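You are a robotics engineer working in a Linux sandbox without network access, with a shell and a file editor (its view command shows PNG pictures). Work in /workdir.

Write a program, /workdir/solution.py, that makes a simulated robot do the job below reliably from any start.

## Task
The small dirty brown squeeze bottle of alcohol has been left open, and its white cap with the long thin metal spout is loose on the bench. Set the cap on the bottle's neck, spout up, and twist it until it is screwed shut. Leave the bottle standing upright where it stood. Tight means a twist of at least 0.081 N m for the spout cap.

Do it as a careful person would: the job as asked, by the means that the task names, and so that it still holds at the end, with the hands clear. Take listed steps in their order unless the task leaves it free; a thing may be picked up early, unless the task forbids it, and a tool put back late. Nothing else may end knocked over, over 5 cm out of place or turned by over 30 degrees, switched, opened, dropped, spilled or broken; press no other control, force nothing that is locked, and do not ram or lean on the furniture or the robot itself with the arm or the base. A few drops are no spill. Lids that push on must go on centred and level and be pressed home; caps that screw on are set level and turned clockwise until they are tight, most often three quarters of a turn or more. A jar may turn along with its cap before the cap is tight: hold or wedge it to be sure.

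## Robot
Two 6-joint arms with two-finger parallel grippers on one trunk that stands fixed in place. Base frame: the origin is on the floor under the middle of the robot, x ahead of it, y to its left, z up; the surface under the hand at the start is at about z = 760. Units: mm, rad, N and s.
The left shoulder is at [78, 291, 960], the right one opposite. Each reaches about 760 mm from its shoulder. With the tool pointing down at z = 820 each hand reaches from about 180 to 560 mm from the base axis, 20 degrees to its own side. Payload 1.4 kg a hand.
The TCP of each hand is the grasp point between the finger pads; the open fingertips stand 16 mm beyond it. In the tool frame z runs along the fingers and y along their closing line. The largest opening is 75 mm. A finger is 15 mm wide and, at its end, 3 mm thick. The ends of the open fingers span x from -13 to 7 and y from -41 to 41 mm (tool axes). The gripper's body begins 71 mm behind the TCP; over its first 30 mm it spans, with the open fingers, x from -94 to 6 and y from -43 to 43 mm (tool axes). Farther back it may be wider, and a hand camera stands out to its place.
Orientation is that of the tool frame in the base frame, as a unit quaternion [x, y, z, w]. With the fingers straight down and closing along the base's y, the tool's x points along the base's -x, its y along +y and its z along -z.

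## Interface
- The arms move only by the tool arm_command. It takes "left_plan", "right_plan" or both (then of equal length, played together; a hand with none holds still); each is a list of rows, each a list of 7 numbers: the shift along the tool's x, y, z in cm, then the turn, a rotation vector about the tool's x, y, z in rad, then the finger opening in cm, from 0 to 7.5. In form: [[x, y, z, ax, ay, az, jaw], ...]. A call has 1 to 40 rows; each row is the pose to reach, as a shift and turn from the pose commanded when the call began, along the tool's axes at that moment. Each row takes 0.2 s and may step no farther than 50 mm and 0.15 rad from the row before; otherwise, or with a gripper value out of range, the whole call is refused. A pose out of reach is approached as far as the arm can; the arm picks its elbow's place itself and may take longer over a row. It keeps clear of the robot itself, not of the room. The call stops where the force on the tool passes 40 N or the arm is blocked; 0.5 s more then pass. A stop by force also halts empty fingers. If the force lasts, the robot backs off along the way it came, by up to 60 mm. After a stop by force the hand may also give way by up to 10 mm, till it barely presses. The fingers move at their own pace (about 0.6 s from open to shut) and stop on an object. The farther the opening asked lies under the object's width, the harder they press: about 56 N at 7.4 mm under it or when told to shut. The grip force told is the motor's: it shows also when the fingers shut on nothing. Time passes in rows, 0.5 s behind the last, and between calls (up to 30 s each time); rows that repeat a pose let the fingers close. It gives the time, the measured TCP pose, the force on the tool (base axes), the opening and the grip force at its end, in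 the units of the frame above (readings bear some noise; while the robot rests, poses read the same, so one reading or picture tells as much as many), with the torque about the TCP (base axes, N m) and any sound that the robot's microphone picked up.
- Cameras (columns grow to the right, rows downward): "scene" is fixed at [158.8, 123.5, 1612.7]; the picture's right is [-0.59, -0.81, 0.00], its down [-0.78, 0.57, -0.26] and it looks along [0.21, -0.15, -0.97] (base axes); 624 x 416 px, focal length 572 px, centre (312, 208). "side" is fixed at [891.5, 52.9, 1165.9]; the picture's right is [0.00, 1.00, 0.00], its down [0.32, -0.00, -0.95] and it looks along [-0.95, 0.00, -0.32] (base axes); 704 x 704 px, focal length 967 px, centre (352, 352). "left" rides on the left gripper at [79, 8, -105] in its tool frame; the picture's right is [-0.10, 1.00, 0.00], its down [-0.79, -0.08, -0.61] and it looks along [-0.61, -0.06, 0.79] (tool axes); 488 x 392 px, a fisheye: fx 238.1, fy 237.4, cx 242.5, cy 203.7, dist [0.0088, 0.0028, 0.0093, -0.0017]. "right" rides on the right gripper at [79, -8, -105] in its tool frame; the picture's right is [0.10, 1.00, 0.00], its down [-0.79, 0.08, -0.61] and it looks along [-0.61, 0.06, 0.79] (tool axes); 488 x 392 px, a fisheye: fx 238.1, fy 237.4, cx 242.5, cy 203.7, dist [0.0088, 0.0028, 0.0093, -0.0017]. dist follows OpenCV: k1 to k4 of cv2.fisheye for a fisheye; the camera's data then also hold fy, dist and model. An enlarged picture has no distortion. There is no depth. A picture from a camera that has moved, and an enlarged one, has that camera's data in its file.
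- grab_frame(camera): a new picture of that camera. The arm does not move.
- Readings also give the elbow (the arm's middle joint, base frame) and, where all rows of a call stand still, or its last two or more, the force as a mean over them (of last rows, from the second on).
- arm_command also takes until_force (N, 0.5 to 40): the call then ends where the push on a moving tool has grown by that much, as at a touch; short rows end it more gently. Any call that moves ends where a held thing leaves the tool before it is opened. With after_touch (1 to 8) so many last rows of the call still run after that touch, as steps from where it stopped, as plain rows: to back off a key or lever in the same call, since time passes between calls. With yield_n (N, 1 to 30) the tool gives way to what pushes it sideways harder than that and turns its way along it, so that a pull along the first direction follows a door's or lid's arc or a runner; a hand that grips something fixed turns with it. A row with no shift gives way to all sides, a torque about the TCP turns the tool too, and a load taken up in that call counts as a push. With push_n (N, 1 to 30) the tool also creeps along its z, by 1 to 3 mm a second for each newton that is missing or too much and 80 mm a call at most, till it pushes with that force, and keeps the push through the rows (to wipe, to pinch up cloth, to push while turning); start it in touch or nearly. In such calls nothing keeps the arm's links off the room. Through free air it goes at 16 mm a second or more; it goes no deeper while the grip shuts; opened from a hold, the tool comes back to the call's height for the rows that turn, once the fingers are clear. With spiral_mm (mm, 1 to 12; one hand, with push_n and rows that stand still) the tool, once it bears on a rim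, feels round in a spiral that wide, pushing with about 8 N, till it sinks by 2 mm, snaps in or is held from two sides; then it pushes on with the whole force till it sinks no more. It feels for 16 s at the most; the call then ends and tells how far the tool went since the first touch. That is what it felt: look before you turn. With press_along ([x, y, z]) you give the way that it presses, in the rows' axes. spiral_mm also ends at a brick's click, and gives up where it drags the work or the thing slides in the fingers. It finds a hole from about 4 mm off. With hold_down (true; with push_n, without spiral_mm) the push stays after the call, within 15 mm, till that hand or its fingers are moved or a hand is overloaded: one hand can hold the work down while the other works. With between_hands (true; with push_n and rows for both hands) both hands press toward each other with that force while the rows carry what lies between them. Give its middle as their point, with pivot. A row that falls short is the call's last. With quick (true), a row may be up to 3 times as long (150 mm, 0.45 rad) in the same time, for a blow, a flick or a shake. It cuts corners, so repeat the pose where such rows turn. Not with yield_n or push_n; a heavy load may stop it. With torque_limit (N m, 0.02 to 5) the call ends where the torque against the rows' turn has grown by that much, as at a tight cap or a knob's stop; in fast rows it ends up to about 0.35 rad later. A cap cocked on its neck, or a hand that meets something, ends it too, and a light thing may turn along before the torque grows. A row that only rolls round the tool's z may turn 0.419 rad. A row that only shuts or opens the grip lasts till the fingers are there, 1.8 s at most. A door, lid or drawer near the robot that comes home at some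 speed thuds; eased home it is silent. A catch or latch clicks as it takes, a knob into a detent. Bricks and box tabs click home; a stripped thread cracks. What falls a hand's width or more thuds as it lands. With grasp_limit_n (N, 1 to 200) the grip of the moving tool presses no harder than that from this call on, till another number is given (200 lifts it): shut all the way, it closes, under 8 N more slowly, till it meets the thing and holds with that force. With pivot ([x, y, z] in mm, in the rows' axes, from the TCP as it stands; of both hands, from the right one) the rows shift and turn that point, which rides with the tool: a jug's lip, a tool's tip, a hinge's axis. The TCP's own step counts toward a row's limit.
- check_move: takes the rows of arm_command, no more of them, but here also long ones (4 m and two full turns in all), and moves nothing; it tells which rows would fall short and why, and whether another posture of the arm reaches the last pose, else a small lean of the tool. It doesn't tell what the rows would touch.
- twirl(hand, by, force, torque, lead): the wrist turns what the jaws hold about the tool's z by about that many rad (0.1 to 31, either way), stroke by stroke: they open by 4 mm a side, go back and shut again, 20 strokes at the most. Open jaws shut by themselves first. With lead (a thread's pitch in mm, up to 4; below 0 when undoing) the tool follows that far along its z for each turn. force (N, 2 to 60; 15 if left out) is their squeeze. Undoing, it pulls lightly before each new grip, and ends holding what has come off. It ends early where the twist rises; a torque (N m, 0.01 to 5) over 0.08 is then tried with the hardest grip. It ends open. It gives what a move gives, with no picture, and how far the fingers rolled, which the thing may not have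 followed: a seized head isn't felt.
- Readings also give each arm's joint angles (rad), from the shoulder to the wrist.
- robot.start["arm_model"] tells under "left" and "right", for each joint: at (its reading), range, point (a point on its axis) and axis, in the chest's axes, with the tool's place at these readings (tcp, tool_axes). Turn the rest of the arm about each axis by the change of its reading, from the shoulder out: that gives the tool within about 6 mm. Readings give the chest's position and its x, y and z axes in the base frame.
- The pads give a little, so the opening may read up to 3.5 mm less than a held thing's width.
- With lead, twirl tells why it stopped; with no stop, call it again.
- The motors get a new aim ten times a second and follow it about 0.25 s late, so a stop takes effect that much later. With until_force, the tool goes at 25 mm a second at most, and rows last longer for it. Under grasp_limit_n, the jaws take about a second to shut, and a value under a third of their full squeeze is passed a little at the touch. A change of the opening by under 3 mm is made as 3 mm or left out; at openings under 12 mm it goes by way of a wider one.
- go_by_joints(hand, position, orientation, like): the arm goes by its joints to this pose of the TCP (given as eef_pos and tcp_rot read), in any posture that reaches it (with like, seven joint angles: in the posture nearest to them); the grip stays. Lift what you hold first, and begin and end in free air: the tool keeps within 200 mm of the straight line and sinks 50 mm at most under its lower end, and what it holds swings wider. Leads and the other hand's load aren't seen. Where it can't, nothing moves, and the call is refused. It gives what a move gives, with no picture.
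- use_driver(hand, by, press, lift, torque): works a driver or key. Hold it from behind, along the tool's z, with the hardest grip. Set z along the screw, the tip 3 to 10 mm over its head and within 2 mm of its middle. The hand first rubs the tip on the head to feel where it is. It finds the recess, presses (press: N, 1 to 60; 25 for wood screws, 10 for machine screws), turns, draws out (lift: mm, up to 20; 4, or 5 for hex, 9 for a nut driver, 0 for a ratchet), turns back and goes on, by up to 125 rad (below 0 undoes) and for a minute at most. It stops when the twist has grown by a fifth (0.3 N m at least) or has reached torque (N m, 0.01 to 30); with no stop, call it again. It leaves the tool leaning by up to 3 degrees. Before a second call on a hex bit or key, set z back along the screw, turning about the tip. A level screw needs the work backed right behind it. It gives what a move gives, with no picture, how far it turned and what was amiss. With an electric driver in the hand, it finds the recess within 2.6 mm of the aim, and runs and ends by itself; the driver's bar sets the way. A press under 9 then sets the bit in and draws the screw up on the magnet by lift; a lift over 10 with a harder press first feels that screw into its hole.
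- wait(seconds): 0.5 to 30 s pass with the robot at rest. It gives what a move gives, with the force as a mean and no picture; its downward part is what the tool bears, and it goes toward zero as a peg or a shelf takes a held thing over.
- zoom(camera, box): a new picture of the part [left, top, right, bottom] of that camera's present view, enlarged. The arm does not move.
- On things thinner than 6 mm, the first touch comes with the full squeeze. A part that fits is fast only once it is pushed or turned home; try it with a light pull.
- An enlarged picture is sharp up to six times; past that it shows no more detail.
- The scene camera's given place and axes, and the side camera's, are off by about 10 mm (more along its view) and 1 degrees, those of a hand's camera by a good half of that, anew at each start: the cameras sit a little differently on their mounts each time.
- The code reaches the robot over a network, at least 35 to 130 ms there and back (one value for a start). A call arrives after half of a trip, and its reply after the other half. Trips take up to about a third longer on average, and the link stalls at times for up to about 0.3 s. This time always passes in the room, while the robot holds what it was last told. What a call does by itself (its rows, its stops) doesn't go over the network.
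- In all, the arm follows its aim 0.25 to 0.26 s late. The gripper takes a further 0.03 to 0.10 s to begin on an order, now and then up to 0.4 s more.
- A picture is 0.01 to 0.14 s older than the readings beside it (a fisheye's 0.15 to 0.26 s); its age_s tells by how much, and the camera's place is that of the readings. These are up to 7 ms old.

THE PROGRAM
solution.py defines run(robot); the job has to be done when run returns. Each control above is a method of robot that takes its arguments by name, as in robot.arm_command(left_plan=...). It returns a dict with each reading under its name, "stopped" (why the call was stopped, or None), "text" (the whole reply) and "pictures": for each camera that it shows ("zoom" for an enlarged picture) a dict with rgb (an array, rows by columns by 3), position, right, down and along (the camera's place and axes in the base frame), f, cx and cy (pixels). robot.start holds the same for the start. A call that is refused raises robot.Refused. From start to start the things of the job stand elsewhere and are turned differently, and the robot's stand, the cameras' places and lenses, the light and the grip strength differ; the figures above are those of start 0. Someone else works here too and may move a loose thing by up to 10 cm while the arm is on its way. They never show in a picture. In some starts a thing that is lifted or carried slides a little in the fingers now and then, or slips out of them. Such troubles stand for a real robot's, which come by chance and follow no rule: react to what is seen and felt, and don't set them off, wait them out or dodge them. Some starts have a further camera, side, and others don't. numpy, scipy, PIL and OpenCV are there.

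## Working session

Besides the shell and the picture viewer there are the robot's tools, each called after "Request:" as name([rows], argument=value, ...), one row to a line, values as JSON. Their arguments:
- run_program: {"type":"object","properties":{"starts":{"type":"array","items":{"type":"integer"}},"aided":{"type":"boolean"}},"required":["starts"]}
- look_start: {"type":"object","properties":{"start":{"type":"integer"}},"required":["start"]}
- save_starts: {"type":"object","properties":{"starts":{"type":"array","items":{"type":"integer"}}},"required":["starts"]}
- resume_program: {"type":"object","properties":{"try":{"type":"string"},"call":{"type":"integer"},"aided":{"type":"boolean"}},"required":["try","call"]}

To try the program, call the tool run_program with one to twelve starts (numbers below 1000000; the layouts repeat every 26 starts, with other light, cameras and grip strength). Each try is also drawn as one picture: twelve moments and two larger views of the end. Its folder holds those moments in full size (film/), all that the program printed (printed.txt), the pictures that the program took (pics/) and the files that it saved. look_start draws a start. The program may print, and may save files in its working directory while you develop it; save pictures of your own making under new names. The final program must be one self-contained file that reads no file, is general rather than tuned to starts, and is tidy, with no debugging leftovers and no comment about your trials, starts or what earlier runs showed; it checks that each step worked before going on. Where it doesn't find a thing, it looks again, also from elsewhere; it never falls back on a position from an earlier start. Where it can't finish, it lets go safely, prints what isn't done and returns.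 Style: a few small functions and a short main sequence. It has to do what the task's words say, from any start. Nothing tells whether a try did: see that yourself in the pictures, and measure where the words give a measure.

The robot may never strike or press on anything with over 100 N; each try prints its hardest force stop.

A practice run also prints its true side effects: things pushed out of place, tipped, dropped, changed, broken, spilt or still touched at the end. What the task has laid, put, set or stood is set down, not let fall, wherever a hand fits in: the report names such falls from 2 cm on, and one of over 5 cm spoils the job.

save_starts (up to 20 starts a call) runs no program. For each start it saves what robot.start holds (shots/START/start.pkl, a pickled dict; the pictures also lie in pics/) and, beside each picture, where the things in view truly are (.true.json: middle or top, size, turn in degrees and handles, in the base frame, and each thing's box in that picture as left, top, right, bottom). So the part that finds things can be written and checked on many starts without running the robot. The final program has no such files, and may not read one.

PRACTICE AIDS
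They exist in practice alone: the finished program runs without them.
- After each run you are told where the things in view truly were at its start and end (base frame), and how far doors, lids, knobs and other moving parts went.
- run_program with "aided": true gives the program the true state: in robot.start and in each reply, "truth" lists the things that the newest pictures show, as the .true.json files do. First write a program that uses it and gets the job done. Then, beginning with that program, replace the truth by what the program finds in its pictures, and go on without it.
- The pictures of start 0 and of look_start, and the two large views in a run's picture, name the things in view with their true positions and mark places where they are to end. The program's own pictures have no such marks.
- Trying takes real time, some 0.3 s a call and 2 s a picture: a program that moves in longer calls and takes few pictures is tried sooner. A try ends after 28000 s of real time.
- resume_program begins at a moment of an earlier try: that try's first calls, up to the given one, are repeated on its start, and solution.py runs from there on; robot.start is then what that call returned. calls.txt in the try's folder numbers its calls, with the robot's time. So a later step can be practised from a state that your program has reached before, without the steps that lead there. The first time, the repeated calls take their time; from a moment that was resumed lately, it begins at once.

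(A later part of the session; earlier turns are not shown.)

Request:
run_program(starts=[41,67,29,35,36,9,14,38,4,47,51,63], aided=true)

```text
start 41: the program ran to its end; ended at 1127 s after 851 calls; force stops 0; side effects: none; picture: runs/030_start41/film.png
truly, at the start (base frame, mm): alcohol squeeze bottle middle [464.0, -200.0, 802.0], turned 177.0 degrees; bottle side middle [450.0, -199.0, 797.0], slid to -0.0 (shut 0.0, open 5.0); spout cap middle [360.0, -40.0, 782.0], turned 90.0 degrees; star screwdriver middle [547.0, 24.0, 822.0], turned 90.0 degrees; flat screwdriver middle [547.0, 48.0, 822.0], turned 90.0 degrees; three-wing screwdriver middle [547.0, 72.0, 822.0], turned 90.0 degrees; screwdriver rack middle [545.0, 35.0, 794.0], turned 90.0 degrees; bit case lid middle [581.0, -365.0, 780.0], turned to -0.0 degrees (shut 0.0, open 110.0); customer phone middle [585.0, -245.0, 764.0], turned 92.0 degrees; bit case middle [580.0, -365.0, 769.0], turned 90.0 degrees; customer phone middle [582.0, -158.0, 764.0], turned 88.0 degrees; solder reel middle [560.0, -470.0, 774.0], turned 110.0 degrees; bottle cap middle [610.0, 165.0, 872.0], turned 30.0 degrees; jar lid middle [675.0, -340.0, 832.0], turned 100.0 degrees; replacement battery middle [585.0, -70.0, 762.0], turned 93.0 degrees; waste solvent jar middle [675.0, -340.0, 797.0], turned 100.0 degrees
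truly, at the end (base frame, mm): alcohol squeeze bottle middle [485.0, -213.0, 802.0], turned -151.0 degrees; spout cap middle [485.0, -213.0, 867.0], turned -123.0 degrees; bottle side middle [473.0, -221.0, 797.0], slid to -0.0 (shut 0.0, open 5.0); soldering iron middle [555.0, 333.0, 798.0], turned 90.0 degrees; iron rest middle [555.0, 360.0, 781.0], turned 90.0 degrees; bit case lid middle [581.0, -365.0, 780.0], turned to -0.0 degrees (shut 0.0, open 110.0); solder reel middle [560.0, -470.0, 774.0], turned 110.0 degrees; bit case middle [580.0, -365.0, 769.0], turned 90.0 degrees; customer phone middle [585.0, -245.0, 764.0], turned 92.0 degrees; bottle cap middle [610.0, 165.0, 872.0], turned 30.0 degrees; bottle cap middle [640.0, 245.0, 892.0], turned 30.0 degrees; three-wing screwdriver middle [547.0, 72.0, 822.0], turned 90.0 degrees; soldering iron cord middle [554.0, 542.0, 764.0]; alcohol refill bottle middle [610.0, 165.0, 817.0], turned 30.0 degrees; flat screwdriver middle [547.0, 48.0, 822.0], turned 90.0 degrees; distilled water bottle middle [640.0, 245.0, 827.0], turned 30.0 degrees
truly, parts that move: bottle side slides from 0 (shut) to 5 (open) mm: -0 at the start, -0 to 2.5 on the way, -0 at the end; bit case lid turns from 0 (shut) to 110 (open) degrees: -0 at the start, -0 to -0 on the way, -0 at the end; soldering dial turns from 0 (shut) to 180 (open) degrees: 0 at the start, 0 to 0 on the way, 0 at the end
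Trouble: the bottle is not where it stood.
Trouble: the bottle is not where it stood.
Trouble: the bottle is not where it stood.
Trouble: the bottle is not where it stood.
Trouble: the bottle is not where it stood.
Not done: the cap is tight, but the bottle is not seen standing where it stood.

start 67: the program ran to its end; ended at 584 s after 454 calls; force stops 0; side effects: none; picture: runs/030_start67/film.png
truly, at the start (base frame, mm): alcohol squeeze bottle middle [464.0, -200.0, 802.0], turned 177.0 degrees; bottle side middle [450.0, -199.0, 797.0], slid to -0.0 (shut 0.0, open 5.0); spout cap middle [360.0, -40.0, 782.0], turned 90.0 degrees; flat screwdriver middle [547.0, 48.0, 822.0], turned 90.0 degrees; star screwdriver middle [547.0, 24.0, 822.0], turned 90.0 degrees; three-wing screwdriver middle [547.0, 72.0, 822.0], turned 90.0 degrees; screwdriver rack middle [545.0, 35.0, 794.0], turned 90.0 degrees; customer phone middle [585.0, -245.0, 764.0], turned 92.0 degrees; customer phone middle [582.0, -158.0, 764.0], turned 88.0 degrees; bit case lid middle [581.0, -365.0, 780.0], turned to -0.0 degrees (shut 0.0, open 110.0); bit case middle [580.0, -365.0, 769.0], turned 90.0 degrees; bottle cap middle [610.0, 165.0, 872.0], turned 30.0 degrees; replacement battery middle [585.0, -70.0, 762.0], turned 93.0 degrees; solder reel middle [560.0, -470.0, 774.0], turned 110.0 degrees; jar lid middle [675.0, -340.0, 832.0], turned 100.0 degrees; alcohol refill bottle middle [610.0, 165.0, 817.0], turned 30.0 degrees
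truly, at the end (base frame, mm): alcohol squeeze bottle middle [462.0, -198.0, 802.0], turned -108.0 degrees; spout cap middle [462.0, -198.0, 867.0], turned -83.0 degrees; bottle side middle [457.0, -212.0, 797.0], slid to -0.0 (shut 0.0, open 5.0); soldering iron middle [555.0, 333.0, 798.0], turned 90.0 degrees; iron rest middle [555.0, 360.0, 781.0], turned 90.0 degrees; bit case lid middle [581.0, -365.0, 780.0], turned to -0.0 degrees (shut 0.0, open 110.0); solder reel middle [560.0, -470.0, 774.0], turned 110.0 degrees; bit case middle [580.0, -365.0, 769.0], turned 90.0 degrees; customer phone middle [585.0, -245.0, 764.0], turned 92.0 degrees; bottle cap middle [610.0, 165.0, 872.0], turned 30.0 degrees; bottle cap middle [640.0, 245.0, 892.0], turned 30.0 degrees; three-wing screwdriver middle [547.0, 72.0, 822.0], turned 90.0 degrees; soldering iron cord middle [554.0, 542.0, 764.0]; alcohol refill bottle middle [610.0, 165.0, 817.0], turned 30.0 degrees; customer phone middle [585.0, -157.0, 764.0], turned 88.0 degrees; distilled water bottle middle [640.0, 245.0, 827.0], turned 30.0 degrees
truly, parts that move: bottle side slides from 0 (shut) to 5 (open) mm: -0 at the start, -0 to 2.5 on the way, -0 at the end; bit case lid turns from 0 (shut) to 110 (open) degrees: -0 at the start, -0 to -0 on the way, -0 at the end; soldering dial turns from 0 (shut) to 180 (open) degrees: 0 at the start, 0 to 0 on the way, 0 at the end
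Trouble: the bottle is not where it stood.
Trouble: the bottle is not where it stood.
Done: the cap is screwed tight and the bottle stands where it stood.

start 29: the program ran to its end; ended at 632 s after 484 calls; force stops 0; side effects: none; picture: runs/030_start29/film.png
truly, at the start (base frame, mm): alcohol squeeze bottle middle [464.0, -64.0, 802.0], turned -161.0 degrees; spout cap middle [410.0, -40.0, 782.0], turned 90.0 degrees; bottle side middle [450.0, -69.0, 797.0], slid to -0.0 (shut 0.0, open 5.0); three-wing screwdriver middle [597.0, 72.0, 822.0], turned 90.0 degrees; flat screwdriver middle [597.0, 48.0, 822.0], turned 90.0 degrees; star screwdriver middle [597.0, 24.0, 822.0], turned 90.0 degrees; screwdriver rack middle [595.0, 35.0, 794.0], turned 90.0 degrees; bottle cap middle [660.0, 165.0, 872.0], turned 30.0 degrees; alcohol refill bottle middle [660.0, 165.0, 817.0], turned 30.0 degrees; customer phone middle [632.0, -158.0, 764.0], turned 88.0 degrees
truly, at the end (base frame, mm): alcohol squeeze bottle middle [464.0, -66.0, 802.0], turned -114.0 degrees; spout cap middle [464.0, -66.0, 867.0], turned -93.0 degrees; bottle side middle [459.0, -79.0, 797.0], slid to -0.0 (shut 0.0, open 5.0); soldering iron middle [605.0, 333.0, 798.0], turned 90.0 degrees; iron rest middle [605.0, 360.0, 781.0], turned 90.0 degrees; bit case lid middle [631.0, -365.0, 780.0], turned to -0.0 degrees (shut 0.0, open 110.0); bit case middle [630.0, -365.0, 769.0], turned 90.0 degrees; solder reel middle [610.0, -470.0, 774.0], turned 110.0 degrees; bottle cap middle [660.0, 165.0, 872.0], turned 30.0 degrees; customer phone middle [635.0, -245.0, 764.0], turned 92.0 degrees; three-wing screwdriver middle [597.0, 72.0, 822.0], turned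 90.0 degrees; bottle cap middle [690.0, 245.0, 892.0], turned 30.0 degrees
truly, parts that move: bottle side slides from 0 (shut) to 5 (open) mm: -0 at the start, -0 to 2.5 on the way, -0 at the end; bit case lid turns from 0 (shut) to 110 (open) degrees: -0 at the start, -0 to -0 on the way, -0 at the end
Trouble: the bottle is not where it was expected.
Trouble: the right hand does not get clear.
Done: the cap is screwed tight and the bottle stands where it stood.

start 35: the program ran to its end; ended at 413 s after 286 calls; force stops 0; side effects: none; picture: runs/030_start35/film.png
truly, at the start (base frame, mm): alcohol squeeze bottle middle [445.0, -101.0, 802.0], turned 179.0 degrees; bottle side middle [431.0, -101.0, 797.0], slid to -0.0 (shut 0.0, open 5.0); spout cap middle [360.0, -40.0, 782.0], turned 90.0 degrees; three-wing screwdriver middle [547.0, 72.0, 822.0], turned 90.0 degrees; flat screwdriver middle [547.0, 48.0, 822.0], turned 90.0 degrees; star screwdriver middle [547.0, 24.0, 822.0], turned 90.0 degrees; screwdriver rack middle [545.0, 35.0, 794.0], turned 90.0 degrees; bottle cap middle [610.0, 165.0, 872.0], turned 30.0 degrees; customer phone middle [582.0, -158.0, 764.0], turned 88.0 degrees; customer phone middle [585.0, -245.0, 764.0], turned 92.0 degrees; replacement battery middle [585.0, -70.0, 762.0], turned 93.0 degrees; alcohol refill bottle middle [610.0, 165.0, 817.0], turned 30.0 degrees; bit case lid middle [582.0, -365.0, 780.0], turned to -0.0 degrees (shut 0.0, open 110.0); bottle cap middle [640.0, 245.0, 892.0], turned 30.0 degrees; bit case middle [580.0, -365.0, 769.0], turned 90.0 degrees; parts tray middle [640.0, 55.0, 767.0], turned 90.0 degrees
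truly, at the end (base frame, mm): alcohol squeeze bottle middle [459.0, -108.0, 802.0], turned -153.0 degrees; spout cap middle [459.0, -108.0, 867.0], turned -128.0 degrees; soldering iron middle [555.0, 333.0, 798.0], turned 90.0 degrees; bottle side middle [446.0, -114.0, 797.0], slid to -0.0 (shut 0.0, open 5.0); iron rest middle [555.0, 360.0, 781.0], turned 90.0 degrees; bit case lid middle [582.0, -365.0, 780.0], turned to -0.0 degrees (shut 0.0, open 110.0); solder reel middle [560.0, -470.0, 774.0], turned 110.0 degrees; bit case middle [580.0, -365.0, 769.0], turned 90.0 degrees; bottle cap middle [640.0, 245.0, 892.0], turned 30.0 degrees; bottle cap middle [610.0, 165.0, 872.0], turned 30.0 degrees; customer phone middle [585.0, -245.0, 764.0], turned 92.0 degrees; three-wing screwdriver middle [547.0, 72.0, 822.0], turned 90.0 degrees; alcohol refill bottle middle [610.0, 165.0, 817.0], turned 30.0 degrees; distilled water bottle middle [640.0, 245.0, 827.0], turned 30.0 degrees; flat screwdriver middle [547.0, 48.0, 822.0], turned 90.0 degrees; customer phone middle [582.0, -158.0, 764.0], turned 88.0 degrees
truly, parts that move: bottle side slides from 0 (shut) to 5 (open) mm: -0 at the start, -0 to 2.3 on the way, -0 at the end; bit case lid turns from 0 (shut) to 110 (open) degrees: -0 at the start, -0 to -0 on the way, -0 at the end; soldering dial turns from 0 (shut) to 180 (open) degrees: 0 at the start, 0 to 0 on the way, 0 at the end
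Done: the cap is screwed tight and the bottle stands where it stood.

start 36: the program ran to its end; ended at 373 s after 265 calls; force stops 0; side effects: none; picture: runs/030_start36/film.png
truly, at the start (base frame, mm): alcohol squeeze bottle middle [459.0, -126.0, 802.0], turned -14.0 degrees; spout cap middle [360.0, 10.0, 782.0], turned 90.0 degrees; bottle side middle [473.0, -129.0, 797.0], slid to -0.0 (shut 0.0, open 5.0); star screwdriver middle [547.0, 74.0, 822.0], turned 90.0 degrees; flat screwdriver middle [547.0, 98.0, 822.0], turned 90.0 degrees; bit case lid middle [581.0, -315.0, 780.0], turned to -0.0 degrees (shut 0.0, open 110.0); three-wing screwdriver middle [547.0, 122.0, 822.0], turned 90.0 degrees; bit case middle [580.0, -315.0, 769.0], turned 90.0 degrees; customer phone middle [585.0, -195.0, 764.0], turned 92.0 degrees; screwdriver rack middle [545.0, 85.0, 794.0], turned 90.0 degrees; solder reel middle [560.0, -420.0, 774.0], turned 110.0 degrees; customer phone middle [582.0, -108.0, 764.0], turned 88.0 degrees; jar lid middle [675.0, -290.0, 832.0], turned 100.0 degrees; waste solvent jar middle [675.0, -290.0, 797.0], turned 100.0 degrees; bottle cap middle [610.0, 215.0, 872.0], turned 30.0 degrees; replacement battery middle [585.0, -20.0, 762.0], turned 93.0 degrees
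truly, at the end (base frame, mm): alcohol squeeze bottle middle [459.0, -127.0, 802.0], turned 8.0 degrees; spout cap middle [459.0, -127.0, 867.0], turned -159.0 degrees; soldering iron middle [555.0, 383.0, 798.0], turned 90.0 degrees; bottle side middle [473.0, -125.0, 797.0], slid to -0.0 (shut 0.0, open 5.0); iron rest middle [555.0, 410.0, 781.0], turned 90.0 degrees; solder reel middle [560.0, -420.0, 774.0], turned 110.0 degrees; bottle cap middle [610.0, 215.0, 872.0], turned 30.0 degrees; three-wing screwdriver middle [547.0, 122.0, 822.0], turned 90.0 degrees; bit case lid middle [581.0, -315.0, 780.0], turned to -0.0 degrees (shut 0.0, open 110.0); bottle cap middle [640.0, 295.0, 892.0], turned 30.0 degrees; bit case middle [580.0, -315.0, 769.0], turned 90.0 degrees; flat screwdriver middle [547.0, 98.0, 822.0], turned 90.0 degrees; alcohol refill bottle middle [610.0, 215.0, 817.0], turned 30.0 degrees; star screwdriver middle [547.0, 74.0, 822.0], turned 90.0 degrees; distilled water bottle middle [640.0, 295.0, 827.0], turned 30.0 degrees; customer phone middle [585.0, -195.0, 764.0], turned 92.0 degrees
truly, parts that move: bottle side slides from 0 (shut) to 5 (open) mm: -0 at the start, -0 to 2.3 on the way, -0 at the end; bit case lid turns from 0 (shut) to 110 (open) degrees: -0 at the start, -0 to -0 on the way, -0 at the end
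Done: the cap is screwed tight and the bottle stands where it stood.

start 9: the program ran to its end; ended at 395 s after 288 calls; force stops 0; side effects: none; picture: runs/030_start9/film.png
truly, at the start (base frame, mm): alcohol squeeze bottle middle [445.0, -101.0, 802.0], turned 179.0 degrees; bottle side middle [431.0, -101.0, 797.0], slid to -0.0 (shut 0.0, open 5.0); spout cap middle [360.0, -40.0, 782.0], turned 90.0 degrees; three-wing screwdriver middle [547.0, 72.0, 822.0], turned 90.0 degrees; flat screwdriver middle [547.0, 48.0, 822.0], turned 90.0 degrees; star screwdriver middle [547.0, 24.0, 822.0], turned 90.0 degrees; screwdriver rack middle [545.0, 35.0, 794.0], turned 90.0 degrees; bottle cap middle [610.0, 165.0, 872.0], turned 30.0 degrees; customer phone middle [582.0, -158.0, 764.0], turned 88.0 degrees; customer phone middle [585.0, -245.0, 764.0], turned 92.0 degrees; replacement battery middle [585.0, -70.0, 762.0], turned 93.0 degrees; alcohol refill bottle middle [610.0, 165.0, 817.0], turned 30.0 degrees; bit case lid middle [582.0, -365.0, 780.0], turned to -0.0 degrees (shut 0.0, open 110.0); bottle cap middle [640.0, 245.0, 892.0], turned 30.0 degrees; bit case middle [580.0, -365.0, 769.0], turned 90.0 degrees; parts tray middle [640.0, 55.0, 767.0], turned 90.0 degrees
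truly, at the end (base frame, mm): alcohol squeeze bottle middle [452.0, -97.0, 802.0], turned -154.0 degrees; spout cap middle [452.0, -97.0, 867.0], turned -129.0 degrees; soldering iron middle [555.0, 333.0, 798.0], turned 90.0 degrees; bottle side middle [439.0, -103.0, 797.0], slid to -0.0 (shut 0.0, open 5.0); iron rest middle [555.0, 360.0, 781.0], turned 90.0 degrees; bit case lid middle [582.0, -365.0, 780.0], turned to -0.0 degrees (shut 0.0, open 110.0); bit case middle [580.0, -365.0, 769.0], turned 90.0 degrees; bottle cap middle [640.0, 245.0, 892.0], turned 30.0 degrees; solder reel middle [560.0, -470.0, 774.0], turned 110.0 degrees; bottle cap middle [610.0, 165.0, 872.0], turned 30.0 degrees; customer phone middle [585.0, -245.0, 764.0], turned 92.0 degrees; three-wing screwdriver middle [547.0, 72.0, 822.0], turned 90.0 degrees; distilled water bottle middle [640.0, 245.0, 827.0], turned 30.0 degrees; alcohol refill bottle middle [610.0, 165.0, 817.0], turned 30.0 degrees; customer phone middle [582.0, -158.0, 764.0], turned 88.0 degrees; flat screwdriver middle [547.0, 48.0, 822.0], turned 90.0 degrees
truly, parts that move: bottle side slides from 0 (shut) to 5 (open) mm: -0 at the start, -0 to 2.4 on the way, -0 at the end; bit case lid turns from 0 (shut) to 110 (open) degrees: -0 at the start, -0 to -0 on the way, -0 at the end; soldering dial turns from 0 (shut) to 180 (open) degrees: 0 at the start, 0 to 0 on the way, 0 at the end
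Done: the cap is screwed tight and the bottle stands where it stood.

start 14: the program ran to its end; ended at 508 s after 403 calls; force stops 0; side effects: none; picture: runs/030_start14/film.png
truly, at the start (base frame, mm): alcohol squeeze bottle middle [433.0, -57.0, 802.0], turned 177.0 degrees; spout cap middle [360.0, -40.0, 782.0], turned 90.0 degrees; bottle side middle [419.0, -56.0, 797.0], slid to -0.0 (shut 0.0, open 5.0); three-wing screwdriver middle [547.0, 72.0, 822.0], turned 90.0 degrees; flat screwdriver middle [547.0, 48.0, 822.0], turned 90.0 degrees; star screwdriver middle [547.0, 24.0, 822.0], turned 90.0 degrees; screwdriver rack middle [545.0, 35.0, 794.0], turned 90.0 degrees; bottle cap middle [610.0, 165.0, 872.0], turned 30.0 degrees; alcohol refill bottle middle [610.0, 165.0, 817.0], turned 30.0 degrees; replacement battery middle [585.0, -70.0, 762.0], turned 93.0 degrees; customer phone middle [582.0, -158.0, 764.0], turned 88.0 degrees; parts tray middle [640.0, 55.0, 767.0], turned 90.0 degrees; customer phone middle [585.0, -245.0, 764.0], turned 92.0 degrees
truly, at the end (base frame, mm): alcohol squeeze bottle middle [443.0, -59.0, 802.0], turned -160.0 degrees; spout cap middle [443.0, -59.0, 867.0], turned -120.0 degrees; bottle side middle [430.0, -64.0, 797.0], slid to -0.0 (shut 0.0, open 5.0); bit case lid middle [581.0, -365.0, 780.0], turned to -0.0 degrees (shut 0.0, open 110.0); bit case middle [580.0, -365.0, 769.0], turned 90.0 degrees; solder reel middle [560.0, -470.0, 774.0], turned 110.0 degrees; bottle cap middle [640.0, 245.0, 892.0], turned 30.0 degrees; bottle cap middle [610.0, 165.0, 872.0], turned 30.0 degrees; customer phone middle [585.0, -245.0, 764.0], turned 92.0 degrees; three-wing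 screwdriver middle [547.0, 72.0, 822.0], turned 90.0 degrees; distilled water bottle middle [640.0, 245.0, 827.0], turned 30.0 degrees; alcohol refill bottle middle [610.0, 165.0, 817.0], turned 30.0 degrees; customer phone middle [582.0, -158.0, 764.0], turned 88.0 degrees; flat screwdriver middle [547.0, 48.0, 822.0], turned 90.0 degrees; jar lid middle [675.0, -340.0, 832.0], turned 100.0 degrees; star screwdriver middle [547.0, 24.0, 822.0], turned 90.0 degrees
truly, parts that move: bottle side slides from 0 (shut) to 5 (open) mm: -0 at the start, -0 to 2.2 on the way, -0 at the end; soldering dial turns from 0 (shut) to 180 (open) degrees: 0 at the start, 0 to 0 on the way, 0 at the end; bit case lid turns from 0 (shut) to 110 (open) degrees: -0 at the start, -0 to -0 on the way, -0 at the end
Trouble: the cap is not where it was expected.
Done: the cap is screwed tight and the bottle stands where it stood.

start 38: the program ran to its end; ended at 394 s after 296 calls; force stops 0; side effects: none; picture: runs/030_start38/film.png
truly, at the start (base frame, mm): alcohol squeeze bottle middle [418.0, 23.0, 802.0], turned -131.0 degrees; spout cap middle [360.0, 60.0, 782.0], turned 90.0 degrees; bottle side middle [409.0, 12.0, 797.0], slid to -0.0 (shut 0.0, open 5.0); three-wing screwdriver middle [547.0, 172.0, 822.0], turned 90.0 degrees; flat screwdriver middle [547.0, 148.0, 822.0], turned 90.0 degrees; star screwdriver middle [547.0, 124.0, 822.0], turned 90.0 degrees; screwdriver rack middle [545.0, 135.0, 794.0], turned 90.0 degrees; bottle cap middle [610.0, 265.0, 872.0], turned 30.0 degrees; alcohol refill bottle middle [610.0, 265.0, 817.0], turned 30.0 degrees; replacement battery middle [585.0, 30.0, 762.0], turned 93.0 degrees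; bottle cap middle [640.0, 345.0, 892.0], turned 30.0 degrees; customer phone middle [582.0, -58.0, 764.0], turned 88.0 degrees; parts tray middle [640.0, 155.0, 767.0], turned 90.0 degrees; customer phone middle [585.0, -145.0, 764.0], turned 92.0 degrees; distilled water bottle middle [640.0, 345.0, 827.0], turned 30.0 degrees; bit case lid middle [581.0, -265.0, 780.0], turned to -0.0 degrees (shut 0.0, open 110.0)
truly, at the end (base frame, mm): alcohol squeeze bottle middle [423.0, 31.0, 802.0], turned -123.0 degrees; three-wing screwdriver middle [547.0, 172.0, 822.0], turned 90.0 degrees; soldering iron middle [555.0, 433.0, 798.0], turned 90.0 degrees; bottle cap middle [610.0, 265.0, 872.0], turned 30.0 degrees; spout cap middle [423.0, 31.0, 867.0], turned -114.0 degrees; flat screwdriver middle [547.0, 148.0, 822.0], turned 90.0 degrees; iron rest middle [555.0, 460.0, 781.0], turned 90.0 degrees; star screwdriver middle [547.0, 124.0, 822.0], turned 90.0 degrees; bottle cap middle [640.0, 345.0, 892.0], turned 30.0 degrees; solder reel middle [560.0, -370.0, 774.0], turned 110.0 degrees; alcohol refill bottle middle [610.0, 265.0, 817.0], turned 30.0 degrees; screwdriver rack middle [545.0, 135.0, 794.0], turned 90.0 degrees; bottle side middle [415.0, 19.0, 797.0], slid to -0.0 (shut 0.0, open 5.0); bit case lid middle [581.0, -265.0, 780.0], turned to -0.0 degrees (shut 0.0, open 110.0); distilled water bottle middle [640.0, 345.0, 827.0], turned 30.0 degrees; bit case middle [580.0, -265.0, 769.0], turned 90.0 degrees
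truly, parts that move: bottle side slides from 0 (shut) to 5 (open) mm: -0 at the start, -0 to 2.6 on the way, -0 at the end; bit case lid turns from 0 (shut) to 110 (open) degrees: -0 at the start, -0 to -0 on the way, -0 at the end
Done: the cap is screwed tight and the bottle stands where it stood.

start 4: the program ran to its end; ended at 593 s after 471 calls; force stops 0; side effects: alcohol bottle tipped; alcohol bottle was pushed out of place; picture: runs/030_start4/film.png
truly, at the start (base frame, mm): alcohol squeeze bottle middle [519.0, -34.0, 802.0], turned 1.0 degrees; spout cap middle [410.0, 10.0, 782.0], turned 90.0 degrees; bottle side middle [533.0, -34.0, 797.0], slid to -0.0 (shut 0.0, open 5.0); three-wing screwdriver middle [597.0, 122.0, 822.0], turned 90.0 degrees; flat screwdriver middle [597.0, 98.0, 822.0], turned 90.0 degrees; star screwdriver middle [597.0, 74.0, 822.0], turned 90.0 degrees; screwdriver rack middle [595.0, 85.0, 794.0], turned 90.0 degrees; bottle cap middle [660.0, 215.0, 872.0], turned 30.0 degrees; customer phone middle [632.0, -108.0, 764.0], turned 88.0 degrees; alcohol refill bottle middle [660.0, 215.0, 817.0], turned 30.0 degrees; customer phone middle [635.0, -195.0, 764.0], turned 92.0 degrees; replacement battery middle [635.0, -20.0, 762.0], turned 93.0 degrees; bit case lid middle [631.0, -315.0, 780.0], turned to -0.0 degrees (shut 0.0, open 110.0)
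truly, at the end (base frame, mm): alcohol squeeze bottle middle [504.0, -36.0, 777.0], turned -70.0 degrees; spout cap middle [444.0, -60.0, 777.0], turned -67.0 degrees; soldering iron middle [605.0, 383.0, 798.0], turned 90.0 degrees; solder reel middle [610.0, -420.0, 774.0], turned 110.0 degrees; bit case lid middle [631.0, -315.0, 780.0], turned to -0.0 degrees (shut 0.0, open 110.0); iron rest middle [605.0, 410.0, 781.0], turned 90.0 degrees; bit case middle [630.0, -315.0, 769.0], turned 90.0 degrees; three-wing screwdriver middle [597.0, 122.0, 822.0], turned 90.0 degrees; bottle side middle [510.0, -37.0, 791.0], slid to -0.0 (shut 0.0, open 5.0); bottle cap middle [660.0, 215.0, 872.0], turned 30.0 degrees
truly, parts that move: bottle side slides from 0 (shut) to 5 (open) mm: -0 at the start, -0 to 2.3 on the way, -0 at the end; bit case lid turns from 0 (shut) to 110 (open) degrees: -0 at the start, -0 to -0 on the way, -0 at the end
Trouble: the right hand does not get to its place.
Trouble: the bottle is not where it was expected.
Trouble: the bottle is not where it was expected.
Trouble: the right hand does not get to its place.
Trouble: the right hand was stopped: stopped in row 15 (right hand): the arm was blocked; the commanded pose is now the measured one.
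Not done: the cap is tight, but the bottle is not seen standing where it stood.

start 47: the program ran to its end; ended at 286 s after 215 calls; force stops 0; side effects: none; picture: runs/030_start47/film.png
truly, at the start (base frame, mm): alcohol squeeze bottle middle [378.0, -40.0, 802.0], turned -20.0 degrees; bottle side middle [392.0, -45.0, 797.0], slid to -0.0 (shut 0.0, open 5.0); spout cap middle [360.0, 60.0, 782.0], turned 90.0 degrees; star screwdriver middle [547.0, 124.0, 822.0], turned 90.0 degrees; flat screwdriver middle [547.0, 148.0, 822.0], turned 90.0 degrees; three-wing screwdriver middle [547.0, 172.0, 822.0], turned 90.0 degrees; screwdriver rack middle [545.0, 135.0, 794.0], turned 90.0 degrees; customer phone middle [585.0, -145.0, 764.0], turned 92.0 degrees; customer phone middle [582.0, -58.0, 764.0], turned 88.0 degrees; bit case lid middle [582.0, -265.0, 780.0], turned to -0.0 degrees (shut 0.0, open 110.0); bit case middle [580.0, -265.0, 769.0], turned 90.0 degrees; replacement battery middle [585.0, 30.0, 762.0], turned 93.0 degrees; solder reel middle [560.0, -370.0, 774.0], turned 110.0 degrees; bottle cap middle [610.0, 265.0, 872.0], turned 30.0 degrees; jar lid middle [675.0, -240.0, 832.0], turned 100.0 degrees; waste solvent jar middle [675.0, -240.0, 797.0], turned 100.0 degrees
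truly, at the end (base frame, mm): alcohol squeeze bottle middle [373.0, -40.0, 802.0], turned -8.0 degrees; spout cap middle [373.0, -40.0, 867.0], turned -173.0 degrees; solder reel middle [560.0, -370.0, 774.0], turned 110.0 degrees; three-wing screwdriver middle [547.0, 172.0, 822.0], turned 90.0 degrees; flat screwdriver middle [547.0, 148.0, 822.0], turned 90.0 degrees; bottle side middle [387.0, -42.0, 797.0], slid to -0.0 (shut 0.0, open 5.0); bottle cap middle [610.0, 265.0, 872.0], turned 30.0 degrees; bit case lid middle [582.0, -265.0, 780.0], turned to -0.0 degrees (shut 0.0, open 110.0); star screwdriver middle [547.0, 124.0, 822.0], turned 90.0 degrees; bit case middle [580.0, -265.0, 769.0], turned 90.0 degrees; screwdriver rack middle [545.0, 135.0, 794.0], turned 90.0 degrees; bottle cap middle [640.0, 345.0, 892.0], turned 30.0 degrees; alcohol refill bottle middle [610.0, 265.0, 817.0], turned 30.0 degrees; distilled water bottle middle [640.0, 345.0, 827.0], turned 30.0 degrees; customer phone middle [585.0, -145.0, 764.0], turned 92.0 degrees
truly, parts that move: bottle side slides from 0 (shut) to 5 (open) mm: -0 at the start, -0 to 1.4 on the way, -0 at the end; bit case lid turns from 0 (shut) to 110 (open) degrees: -0 at the start, -0 to -0 on the way, -0 at the end
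Done: the cap is screwed tight and the bottle stands where it stood.

start 51: the program ran to its end; ended at 355 s after 261 calls; force stops 0; side effects: none; picture: runs/030_start51/film.png
truly, at the start (base frame, mm): alcohol squeeze bottle middle [389.0, -109.0, 802.0], turned 168.0 degrees; bottle side middle [375.0, -106.0, 797.0], slid to -0.0 (shut 0.0, open 5.0); spout cap middle [360.0, -40.0, 782.0], turned 90.0 degrees; three-wing screwdriver middle [547.0, 72.0, 822.0], turned 90.0 degrees; flat screwdriver middle [547.0, 48.0, 822.0], turned 90.0 degrees; star screwdriver middle [547.0, 24.0, 822.0], turned 90.0 degrees; screwdriver rack middle [545.0, 35.0, 794.0], turned 90.0 degrees; customer phone middle [585.0, -245.0, 764.0], turned 92.0 degrees; bit case lid middle [582.0, -365.0, 780.0], turned to -0.0 degrees (shut 0.0, open 110.0); bottle cap middle [610.0, 165.0, 872.0], turned 30.0 degrees; customer phone middle [582.0, -158.0, 764.0], turned 88.0 degrees; bit case middle [580.0, -365.0, 769.0], turned 90.0 degrees; alcohol refill bottle middle [610.0, 165.0, 817.0], turned 30.0 degrees; solder reel middle [560.0, -470.0, 774.0], turned 110.0 degrees; replacement battery middle [585.0, -70.0, 762.0], turned 93.0 degrees; jar lid middle [675.0, -340.0, 832.0], turned 100.0 degrees
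truly, at the end (base frame, mm): alcohol squeeze bottle middle [397.0, -114.0, 802.0], turned -171.0 degrees; spout cap middle [397.0, -114.0, 867.0], turned -149.0 degrees; bottle side middle [383.0, -117.0, 797.0], slid to -0.0 (shut 0.0, open 5.0); soldering iron middle [555.0, 333.0, 798.0], turned 90.0 degrees; iron rest middle [555.0, 360.0, 781.0], turned 90.0 degrees; bit case lid middle [582.0, -365.0, 780.0], turned to -0.0 degrees (shut 0.0, open 110.0); bit case middle [580.0, -365.0, 769.0], turned 90.0 degrees; solder reel middle [560.0, -470.0, 774.0], turned 110.0 degrees; customer phone middle [585.0, -245.0, 764.0], turned 92.0 degrees; bottle cap middle [640.0, 245.0, 892.0], turned 30.0 degrees; bottle cap middle [610.0, 165.0, 872.0], turned 30.0 degrees; customer phone middle [582.0, -158.0, 764.0], turned 88.0 degrees; three-wing screwdriver middle [547.0, 72.0, 822.0], turned 90.0 degrees; distilled water bottle middle [640.0, 245.0, 827.0], turned 30.0 degrees; alcohol refill bottle middle [610.0, 165.0, 817.0], turned 30.0 degrees; flat screwdriver middle [547.0, 48.0, 822.0], turned 90.0 degrees
truly, parts that move: bottle side slides from 0 (shut) to 5 (open) mm: -0 at the start, -0 to 2.2 on the way, -0 at the end; bit case lid turns from 0 (shut) to 110 (open) degrees: -0 at the start, -0 to -0 on the way, -0 at the end; soldering dial turns from 0 (shut) to 180 (open) degrees: 0 at the start, 0 to 0 on the way, 0 at the end
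Done: the cap is screwed tight and the bottle stands where it stood.

start 63: the program ran to its end; ended at 574 s after 433 calls; force stops 0; side effects: none; picture: runs/030_start63/film.png
truly, at the start (base frame, mm): alcohol squeeze bottle middle [441.0, -57.0, 802.0], turned 178.0 degrees; bottle side middle [427.0, -56.0, 797.0], slid to -0.0 (shut 0.0, open 5.0); spout cap middle [410.0, 60.0, 782.0], turned 90.0 degrees; star screwdriver middle [597.0, 124.0, 822.0], turned 90.0 degrees; flat screwdriver middle [597.0, 148.0, 822.0], turned 90.0 degrees; three-wing screwdriver middle [597.0, 172.0, 822.0], turned 90.0 degrees; screwdriver rack middle [595.0, 135.0, 794.0], turned 90.0 degrees; customer phone middle [635.0, -145.0, 764.0], turned 92.0 degrees; bit case lid middle [632.0, -265.0, 780.0], turned to -0.0 degrees (shut 0.0, open 110.0); customer phone middle [632.0, -58.0, 764.0], turned 88.0 degrees; bit case middle [630.0, -265.0, 769.0], turned 90.0 degrees; solder reel middle [610.0, -370.0, 774.0], turned 110.0 degrees; replacement battery middle [635.0, 30.0, 762.0], turned 93.0 degrees
truly, at the end (base frame, mm): alcohol squeeze bottle middle [449.0, -52.0, 802.0], turned -142.0 degrees; spout cap middle [449.0, -52.0, 867.0], turned -122.0 degrees; bottle side middle [438.0, -61.0, 797.0], slid to -0.0 (shut 0.0, open 5.0); three-wing screwdriver middle [597.0, 172.0, 822.0], turned 90.0 degrees; flat screwdriver middle [597.0, 148.0, 822.0], turned 90.0 degrees; solder reel middle [610.0, -370.0, 774.0], turned 110.0 degrees; bottle cap middle [660.0, 265.0, 872.0], turned 30.0 degrees; star screwdriver middle [597.0, 124.0, 822.0], turned 90.0 degrees; screwdriver rack middle [595.0, 135.0, 794.0], turned 90.0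 degrees; bit case lid middle [632.0, -265.0, 780.0], turned to -0.0 degrees (shut 0.0, open 110.0); bottle cap middle [690.0, 345.0, 892.0], turned 30.0 degrees; alcohol refill bottle middle [660.0, 265.0, 817.0], turned 30.0 degrees; bit case middle [630.0, -265.0, 769.0], turned 90.0 degrees
truly, parts that move: bottle side slides from 0 (shut) to 5 (open) mm: -0 at the start, -0 to 2.1 on the way, -0 at the end; bit case lid turns from 0 (shut) to 110 (open) degrees: -0 at the start, -0 to -0 on the way, -0 at the end
Trouble: the cap is not where it was expected.
Done: the cap is screwed tight and the bottle stands where it stood.
```

```bash
cd /workdir && grep -v "^\[[0-9]*\] \(twist\|settle l\|grip l\|fit RAISED\|look l\|fit CAP \|fit Fing\|mount\)" runs/030_start35/trace.txt | cut -c1-190 | sed -n '1,200p' | awk '/take_bottle/{p=1} p' | grep -v "   !"
```

```text
[33] ===== take_bottle | cap 372,150,771 y117 t3 bot 445,-101,760 y179 t0 s-0.0
[34] fit BOTTLE [ 277.9 -392.1  760. ] d=[  3.9 -12.1   0. ] s=0.32 | cap 372,150,771 y117 t3 bot 445,-101,760 y179 t0 s-0.0
[34] fit BOTTLE [427.9 -94.  760. ] d=[-2.1  1.   0. ] s=0.60 | cap 372,150,771 y117 t3 bot 445,-101,760 y179 t0 s-0.0
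[34] fit BOTTLE [590.6  -7.9 760. ] d=[-16.4  -7.4   0. ] s=0.33 | cap 372,150,771 y117 t3 bot 445,-101,760 y179 t0 s-0.0
[34] fit BOTTLE [502.   70.6 760. ] d=[18.  -6.9  0. ] s=0.36 | cap 372,150,771 y117 t3 bot 445,-101,760 y179 t0 s-0.0
[34] fit BOTTLE [542.6  73.7 760. ] d=[  7.6 -11.3   0. ] s=0.51 | cap 372,150,771 y117 t3 bot 445,-101,760 y179 t0 s-0.0
[34] fit BOTTLE [310.6  85.4 760. ] d=[-6.9 -2.6  0. ] s=0.25 | cap 372,150,771 y117 t3 bot 445,-101,760 y179 t0 s-0.0
[34] fit BOTTLE [347.8 144.5 760. ] d=[ 0.3 -0.5  0. ] s=0.40 | cap 372,150,771 y117 t3 bot 445,-101,760 y179 t0 s-0.0
[34] find bottle [427.9 -94.  760. ]
[36] look r True dp [-17.8   5.1  -8.9] dq [-0.2 -1.6  0.6]
[37] fit BOTTLE [428.7 -94.  753.4] d=[ 0.8 -0.1 -6.6] s=0.52 | cap 372,150,771 y117 t3 bot 445,-101,760 y179 t0 s-0.0
[39] look r True dp [-17.9   5.2  -6.7] dq [-0.3 -1.6  0.4]
[40] fit BOTTLE [428.3 -94.1 755. ] d=[-0.4 -0.   1.5] s=0.57 | cap 372,150,771 y117 t3 bot 445,-101,760 y179 t0 s-0.0
[44] settle r n=4 e=[ 0.4 -0.3  0.4]
[45] look r True dp [-18.3   6.5  -5.1] dq [-0.2 -1.7  0.6]
[46] fit BOTTLE [428.2 -94.1 756. ] d=[-0.1 -0.   1.1] s=0.55 | cap 372,150,771 y117 t3 bot 445,-101,760 y179 t0 s-0.0
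[47] settle r n=1 e=[ 0.4 -0.9 -0.1]
[49] grip r 32.2 7.7 | cap 372,150,771 y117 t3 bot 444,-101,760 y179 t0 s2.3
[50] ===== swivel | cap 372,150,771 y117 t3 bot 446,-101,760 y180 t0 s-0.0
[51] look r True dp [-18.4   6.8  -5.1] dq [-0.3 -1.8  0.8]
[52] fit BOTTLE [428.8 -94.1 755.8] d=[ 0.6  0.  -0.2] s=0.54 | cap 372,150,771 y117 t3 bot 446,-101,760 y180 t0 s-0.0
[56] settle r n=4 e=[-0.7  0.1 -0. ]
[58] grip r 32.6 8.4 | cap 372,151,771 y117 t3 bot 446,-100,760 y178 t0 s2.2
[59] swv -25.0 | cap 372,151,771 y117 t3 bot 443,-98,760 y154 t0 s2.2
[61] look r True dp [-18.3   6.2  -4.8] dq [-0.3 -1.6  0.7]
[62] fit BOTTLE [428.2 -92.7 755.6] d=[-0.6  1.4 -0.2] s=0.54 | cap 372,151,771 y117 t3 bot 445,-100,760 y158 t0 s-0.0
[65] settle r n=3 e=[-0.5 -0.   0.8]
[67] grip r 33.3 13.4 | cap 372,151,771 y117 t3 bot 445,-99,760 y156 t0 s1.6
[68] ===== swivel | cap 372,151,771 y117 t3 bot 447,-101,760 y161 t0 s-0.0
[69] look r True dp [-18.6   6.7  -5. ] dq [-0.2 -1.7  0.7]
[70] fit BOTTLE [430.3 -94.3 756. ] d=[ 2.1 -1.6  0.4] s=0.56 | cap 372,151,772 y117 t3 bot 447,-101,760 y161 t0 s-0.0
[72] settle r n=2 e=[-0.5  0.4  0.3]
[74] grip r 33.7 11.0 | cap 372,151,772 y117 t3 bot 448,-100,760 y160 t0 s1.0
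[75] swv -25.0 | cap 372,151,772 y117 t3 bot 446,-99,760 y136 t1 s0.9
[77] look r True dp [-18.8   6.4  -4.7] dq [-0.4 -1.4  0.6]
[78] fit BOTTLE [430.9 -95.2 755.8] d=[ 0.6 -0.9 -0.2] s=0.54 | cap 372,151,772 y117 t3 bot 448,-102,760 y143 t0 s-0.0
[80] settle r n=2 e=[ 0.  -0.2 -1.2]
[82] grip r 34.0 16.0 | cap 372,151,772 y117 t3 bot 448,-102,760 y142 t0 s0.7
[82] ===== steady_bottle | cap 372,151,772 y117 t3 bot 448,-102,760 y142 t0 s0.7
[88] carry r n=6 e=[ 1.3  0.1 -0.4] | cap 372,151,772 y117 t3 bot 397,57,768 y163 t0 s0.7
[89] look r True dp [-14.7   1.   -6.8] dq [ 0.  -1.8  0.6]
[96] lower r n=7 e=[ 0.   0.9 -0.1] F=[-1.3 -0.7  2.3] | cap 372,151,772 y117 t3 bot 391,63,760 y163 t0 s0.7
[99] look r True dp [-14.7   1.1  -6.9] dq [-0.  -1.7  0.5]
[100] fit BOTTLE [378.4  65.  756.3] d=[ 2.5 -1.   0.4] s=0.52 | cap 372,151,772 y117 t3 bot 393,62,760 y169 t0 s-0.0
[104] settle r n=4 e=[ 0.2 -0.4 -0.1]
[106] grip r 33.7 14.8 | cap 372,151,772 y117 t3 bot 391,61,760 y168 t0 s1.0
[108] look r True dp [-16.4   2.9  -6.2] dq [-0.  -1.6  0.8]
[109] fit BOTTLE [377.   64.3 756.8] d=[-0.3 -2.9  0.4] s=0.55 | cap 372,151,772 y117 t3 bot 392,62,760 y168 t0 s1.0
[109] ===== seat_cap | cap 372,151,772 y117 t3 bot 392,62,760 y168 t0 s1.0
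[113] carry l n=4 e=[ 0.5 -0.5  4.1] | cap 389,55,884 y103 t2 bot 392,62,760 y168 t0 s1.0
[122] lower l n=6 e=[0.9 0.  1.7] F=[ 0.  -1.2  2.2] | cap 392,59,872 y103 t1 bot 392,62,760 y168 t0 s1.0
[130] lower l n=7 e=[-0.1  0.3  0.9] F=[ 0.7 -0.4  1.8] | cap 393,62,858 y103 t1 bot 392,62,760 y168 t0 s1.0
[140] lower l n=9 e=[-0.7 -0.5 -2.9] F=[-3.5  2.   5.1] | cap 393,62,847 y103 t1 bot 393,62,760 y168 t0 s1.0
[142] pull 2.5 | cap 394,64,853 y73 t1 bot 393,66,766 y168 t2 s1.0
[143] ===== screw_cap | cap 394,63,849 y73 t1 bot 394,64,762 y168 t1 s1.0
[244] ===== put_back | cap 400,69,850 y-168 t2 bot 400,71,765 y168 t2 s1.1
[250] carry r n=6 e=[0.9 0.4 0.9] | cap 440,-97,856 y173 t2 bot 441,-99,771 y149 t2 s1.1
[251] look r True dp [-19.2   7.5  -5.7] dq [-0.2 -1.6  0.9]
[264] lower r n=13 e=[-0.7  0.6 -1. ] F=[-4.2  0.8  3.5] | cap 441,-102,844 y173 t2 bot 442,-103,760 y149 t2 s1.1
[266] ===== swivel | cap 445,-105,844 y179 t0 bot 445,-105,760 y155 t0 s-0.0
[267] look r True dp [-18.6   7.5  -5.1] dq [-0.1 -1.7  0.7]
[268] fit CAPPED_BOTTLE [428.2 -98.3 755. ] d=[ 0.  -4.2 -1.3] s=0.47 | cap 445,-105,844 y179 t0 bot 445,-105,760 y155 t0 s-0.0
[270] settle r n=2 e=[ 0.2 -0.1  0.4]
[272] grip r 32.9 7.2 | cap 443,-105,844 y179 t0 bot 443,-105,760 y154 t0 s1.6
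[273] swv 25.0 | cap 447,-108,848 y-157 t2 bot 449,-108,763 y179 t2 s1.6
[274] ===== swivel | cap 453,-108,844 y-150 t0 bot 453,-108,760 y-174 t0 s-0.0
[275] look r True dp [-17.4   6.2  -6.2] dq [-0.1 -2.1  0.7]
[276] fit CAPPED_BOTTLE [ 436.  -101.3  754.8] d=[ 7.8 -3.  -0.2] s=0.46 | cap 453,-108,844 y-150 t0 bot 453,-108,760 y-174 t0 s-0.0
[279] settle r n=3 e=[ 0.8 -0.2 -0.2]
[281] grip r 32.2 8.4 | cap 449,-108,844 y-150 t0 bot 449,-108,760 y-174 t0 s2.3
[282] swv 25.0 | cap 453,-111,848 y-125 t2 bot 455,-110,764 y-150 t2 s2.3
[286] fit CAPPED_BOTTLE [ 581.3 -268.8  760. ] d=[  1.3 -14.8   0. ] s=0.39 | cap 459,-108,844 y-128 t0 bot 459,-108,760 y-153 t0 s-0.0
[286] fit CAPPED_BOTTLE [ 654.8 -119.9  760. ] d=[ 5.8 -9.9  0. ] s=0.46 | cap 459,-108,844 y-128 t0 bot 459,-108,760 y-153 t0 s-0.0
[286] fit CAPPED_BOTTLE [ 440.5 -100.9  760. ] d=[-0.  -1.4  0. ] s=0.63 | cap 459,-108,844 y-128 t0 bot 459,-108,760 y-153 t0 s-0.0
[286] fit CAPPED_BOTTLE [537.9 -70.2 760. ] d=[16.4  2.3  0. ] s=0.31 | cap 459,-108,844 y-128 t0 bot 459,-108,760 y-153 t0 s-0.0
[286] fit CAPPED_BOTTLE [557.1 -68.2 760. ] d=[-6.4  4.3  0. ] s=0.38 | cap 459,-108,844 y-128 t0 bot 459,-108,760 y-153 t0 s-0.0
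[286] fit CAPPED_BOTTLE [557.  -50.1 760. ] d=[ -3.5 -10.6   0. ] s=0.37 | cap 459,-108,844 y-128 t0 bot 459,-108,760 y-153 t0 s-0.0
[286] fit CAPPED_BOTTLE [631.2  -8.4 760. ] d=[16.7 14.6  0. ] s=0.39 | cap 459,-108,844 y-128 t0 bot 459,-108,760 y-153 t0 s-0.0
[286] fit CAPPED_BOTTLE [599.2  25.2 760. ] d=[14.7  9.2  0. ] s=0.39 | cap 459,-108,844 y-128 t0 bot 459,-108,760 y-153 t0 s-0.0
[286] fit CAPPED_BOTTLE [306.8  81.8 760. ] d=[-13.7  -6.2   0. ] s=0.22 | cap 459,-108,844 y-128 t0 bot 459,-108,760 y-153 t0 s-0.0
[286] find bottle [ 440.5 -100.9  760. ]
[286] end | cap 459,-108,844 y-128 t0 bot 459,-108,760 y-153 t0 s-0.0 real 542
```

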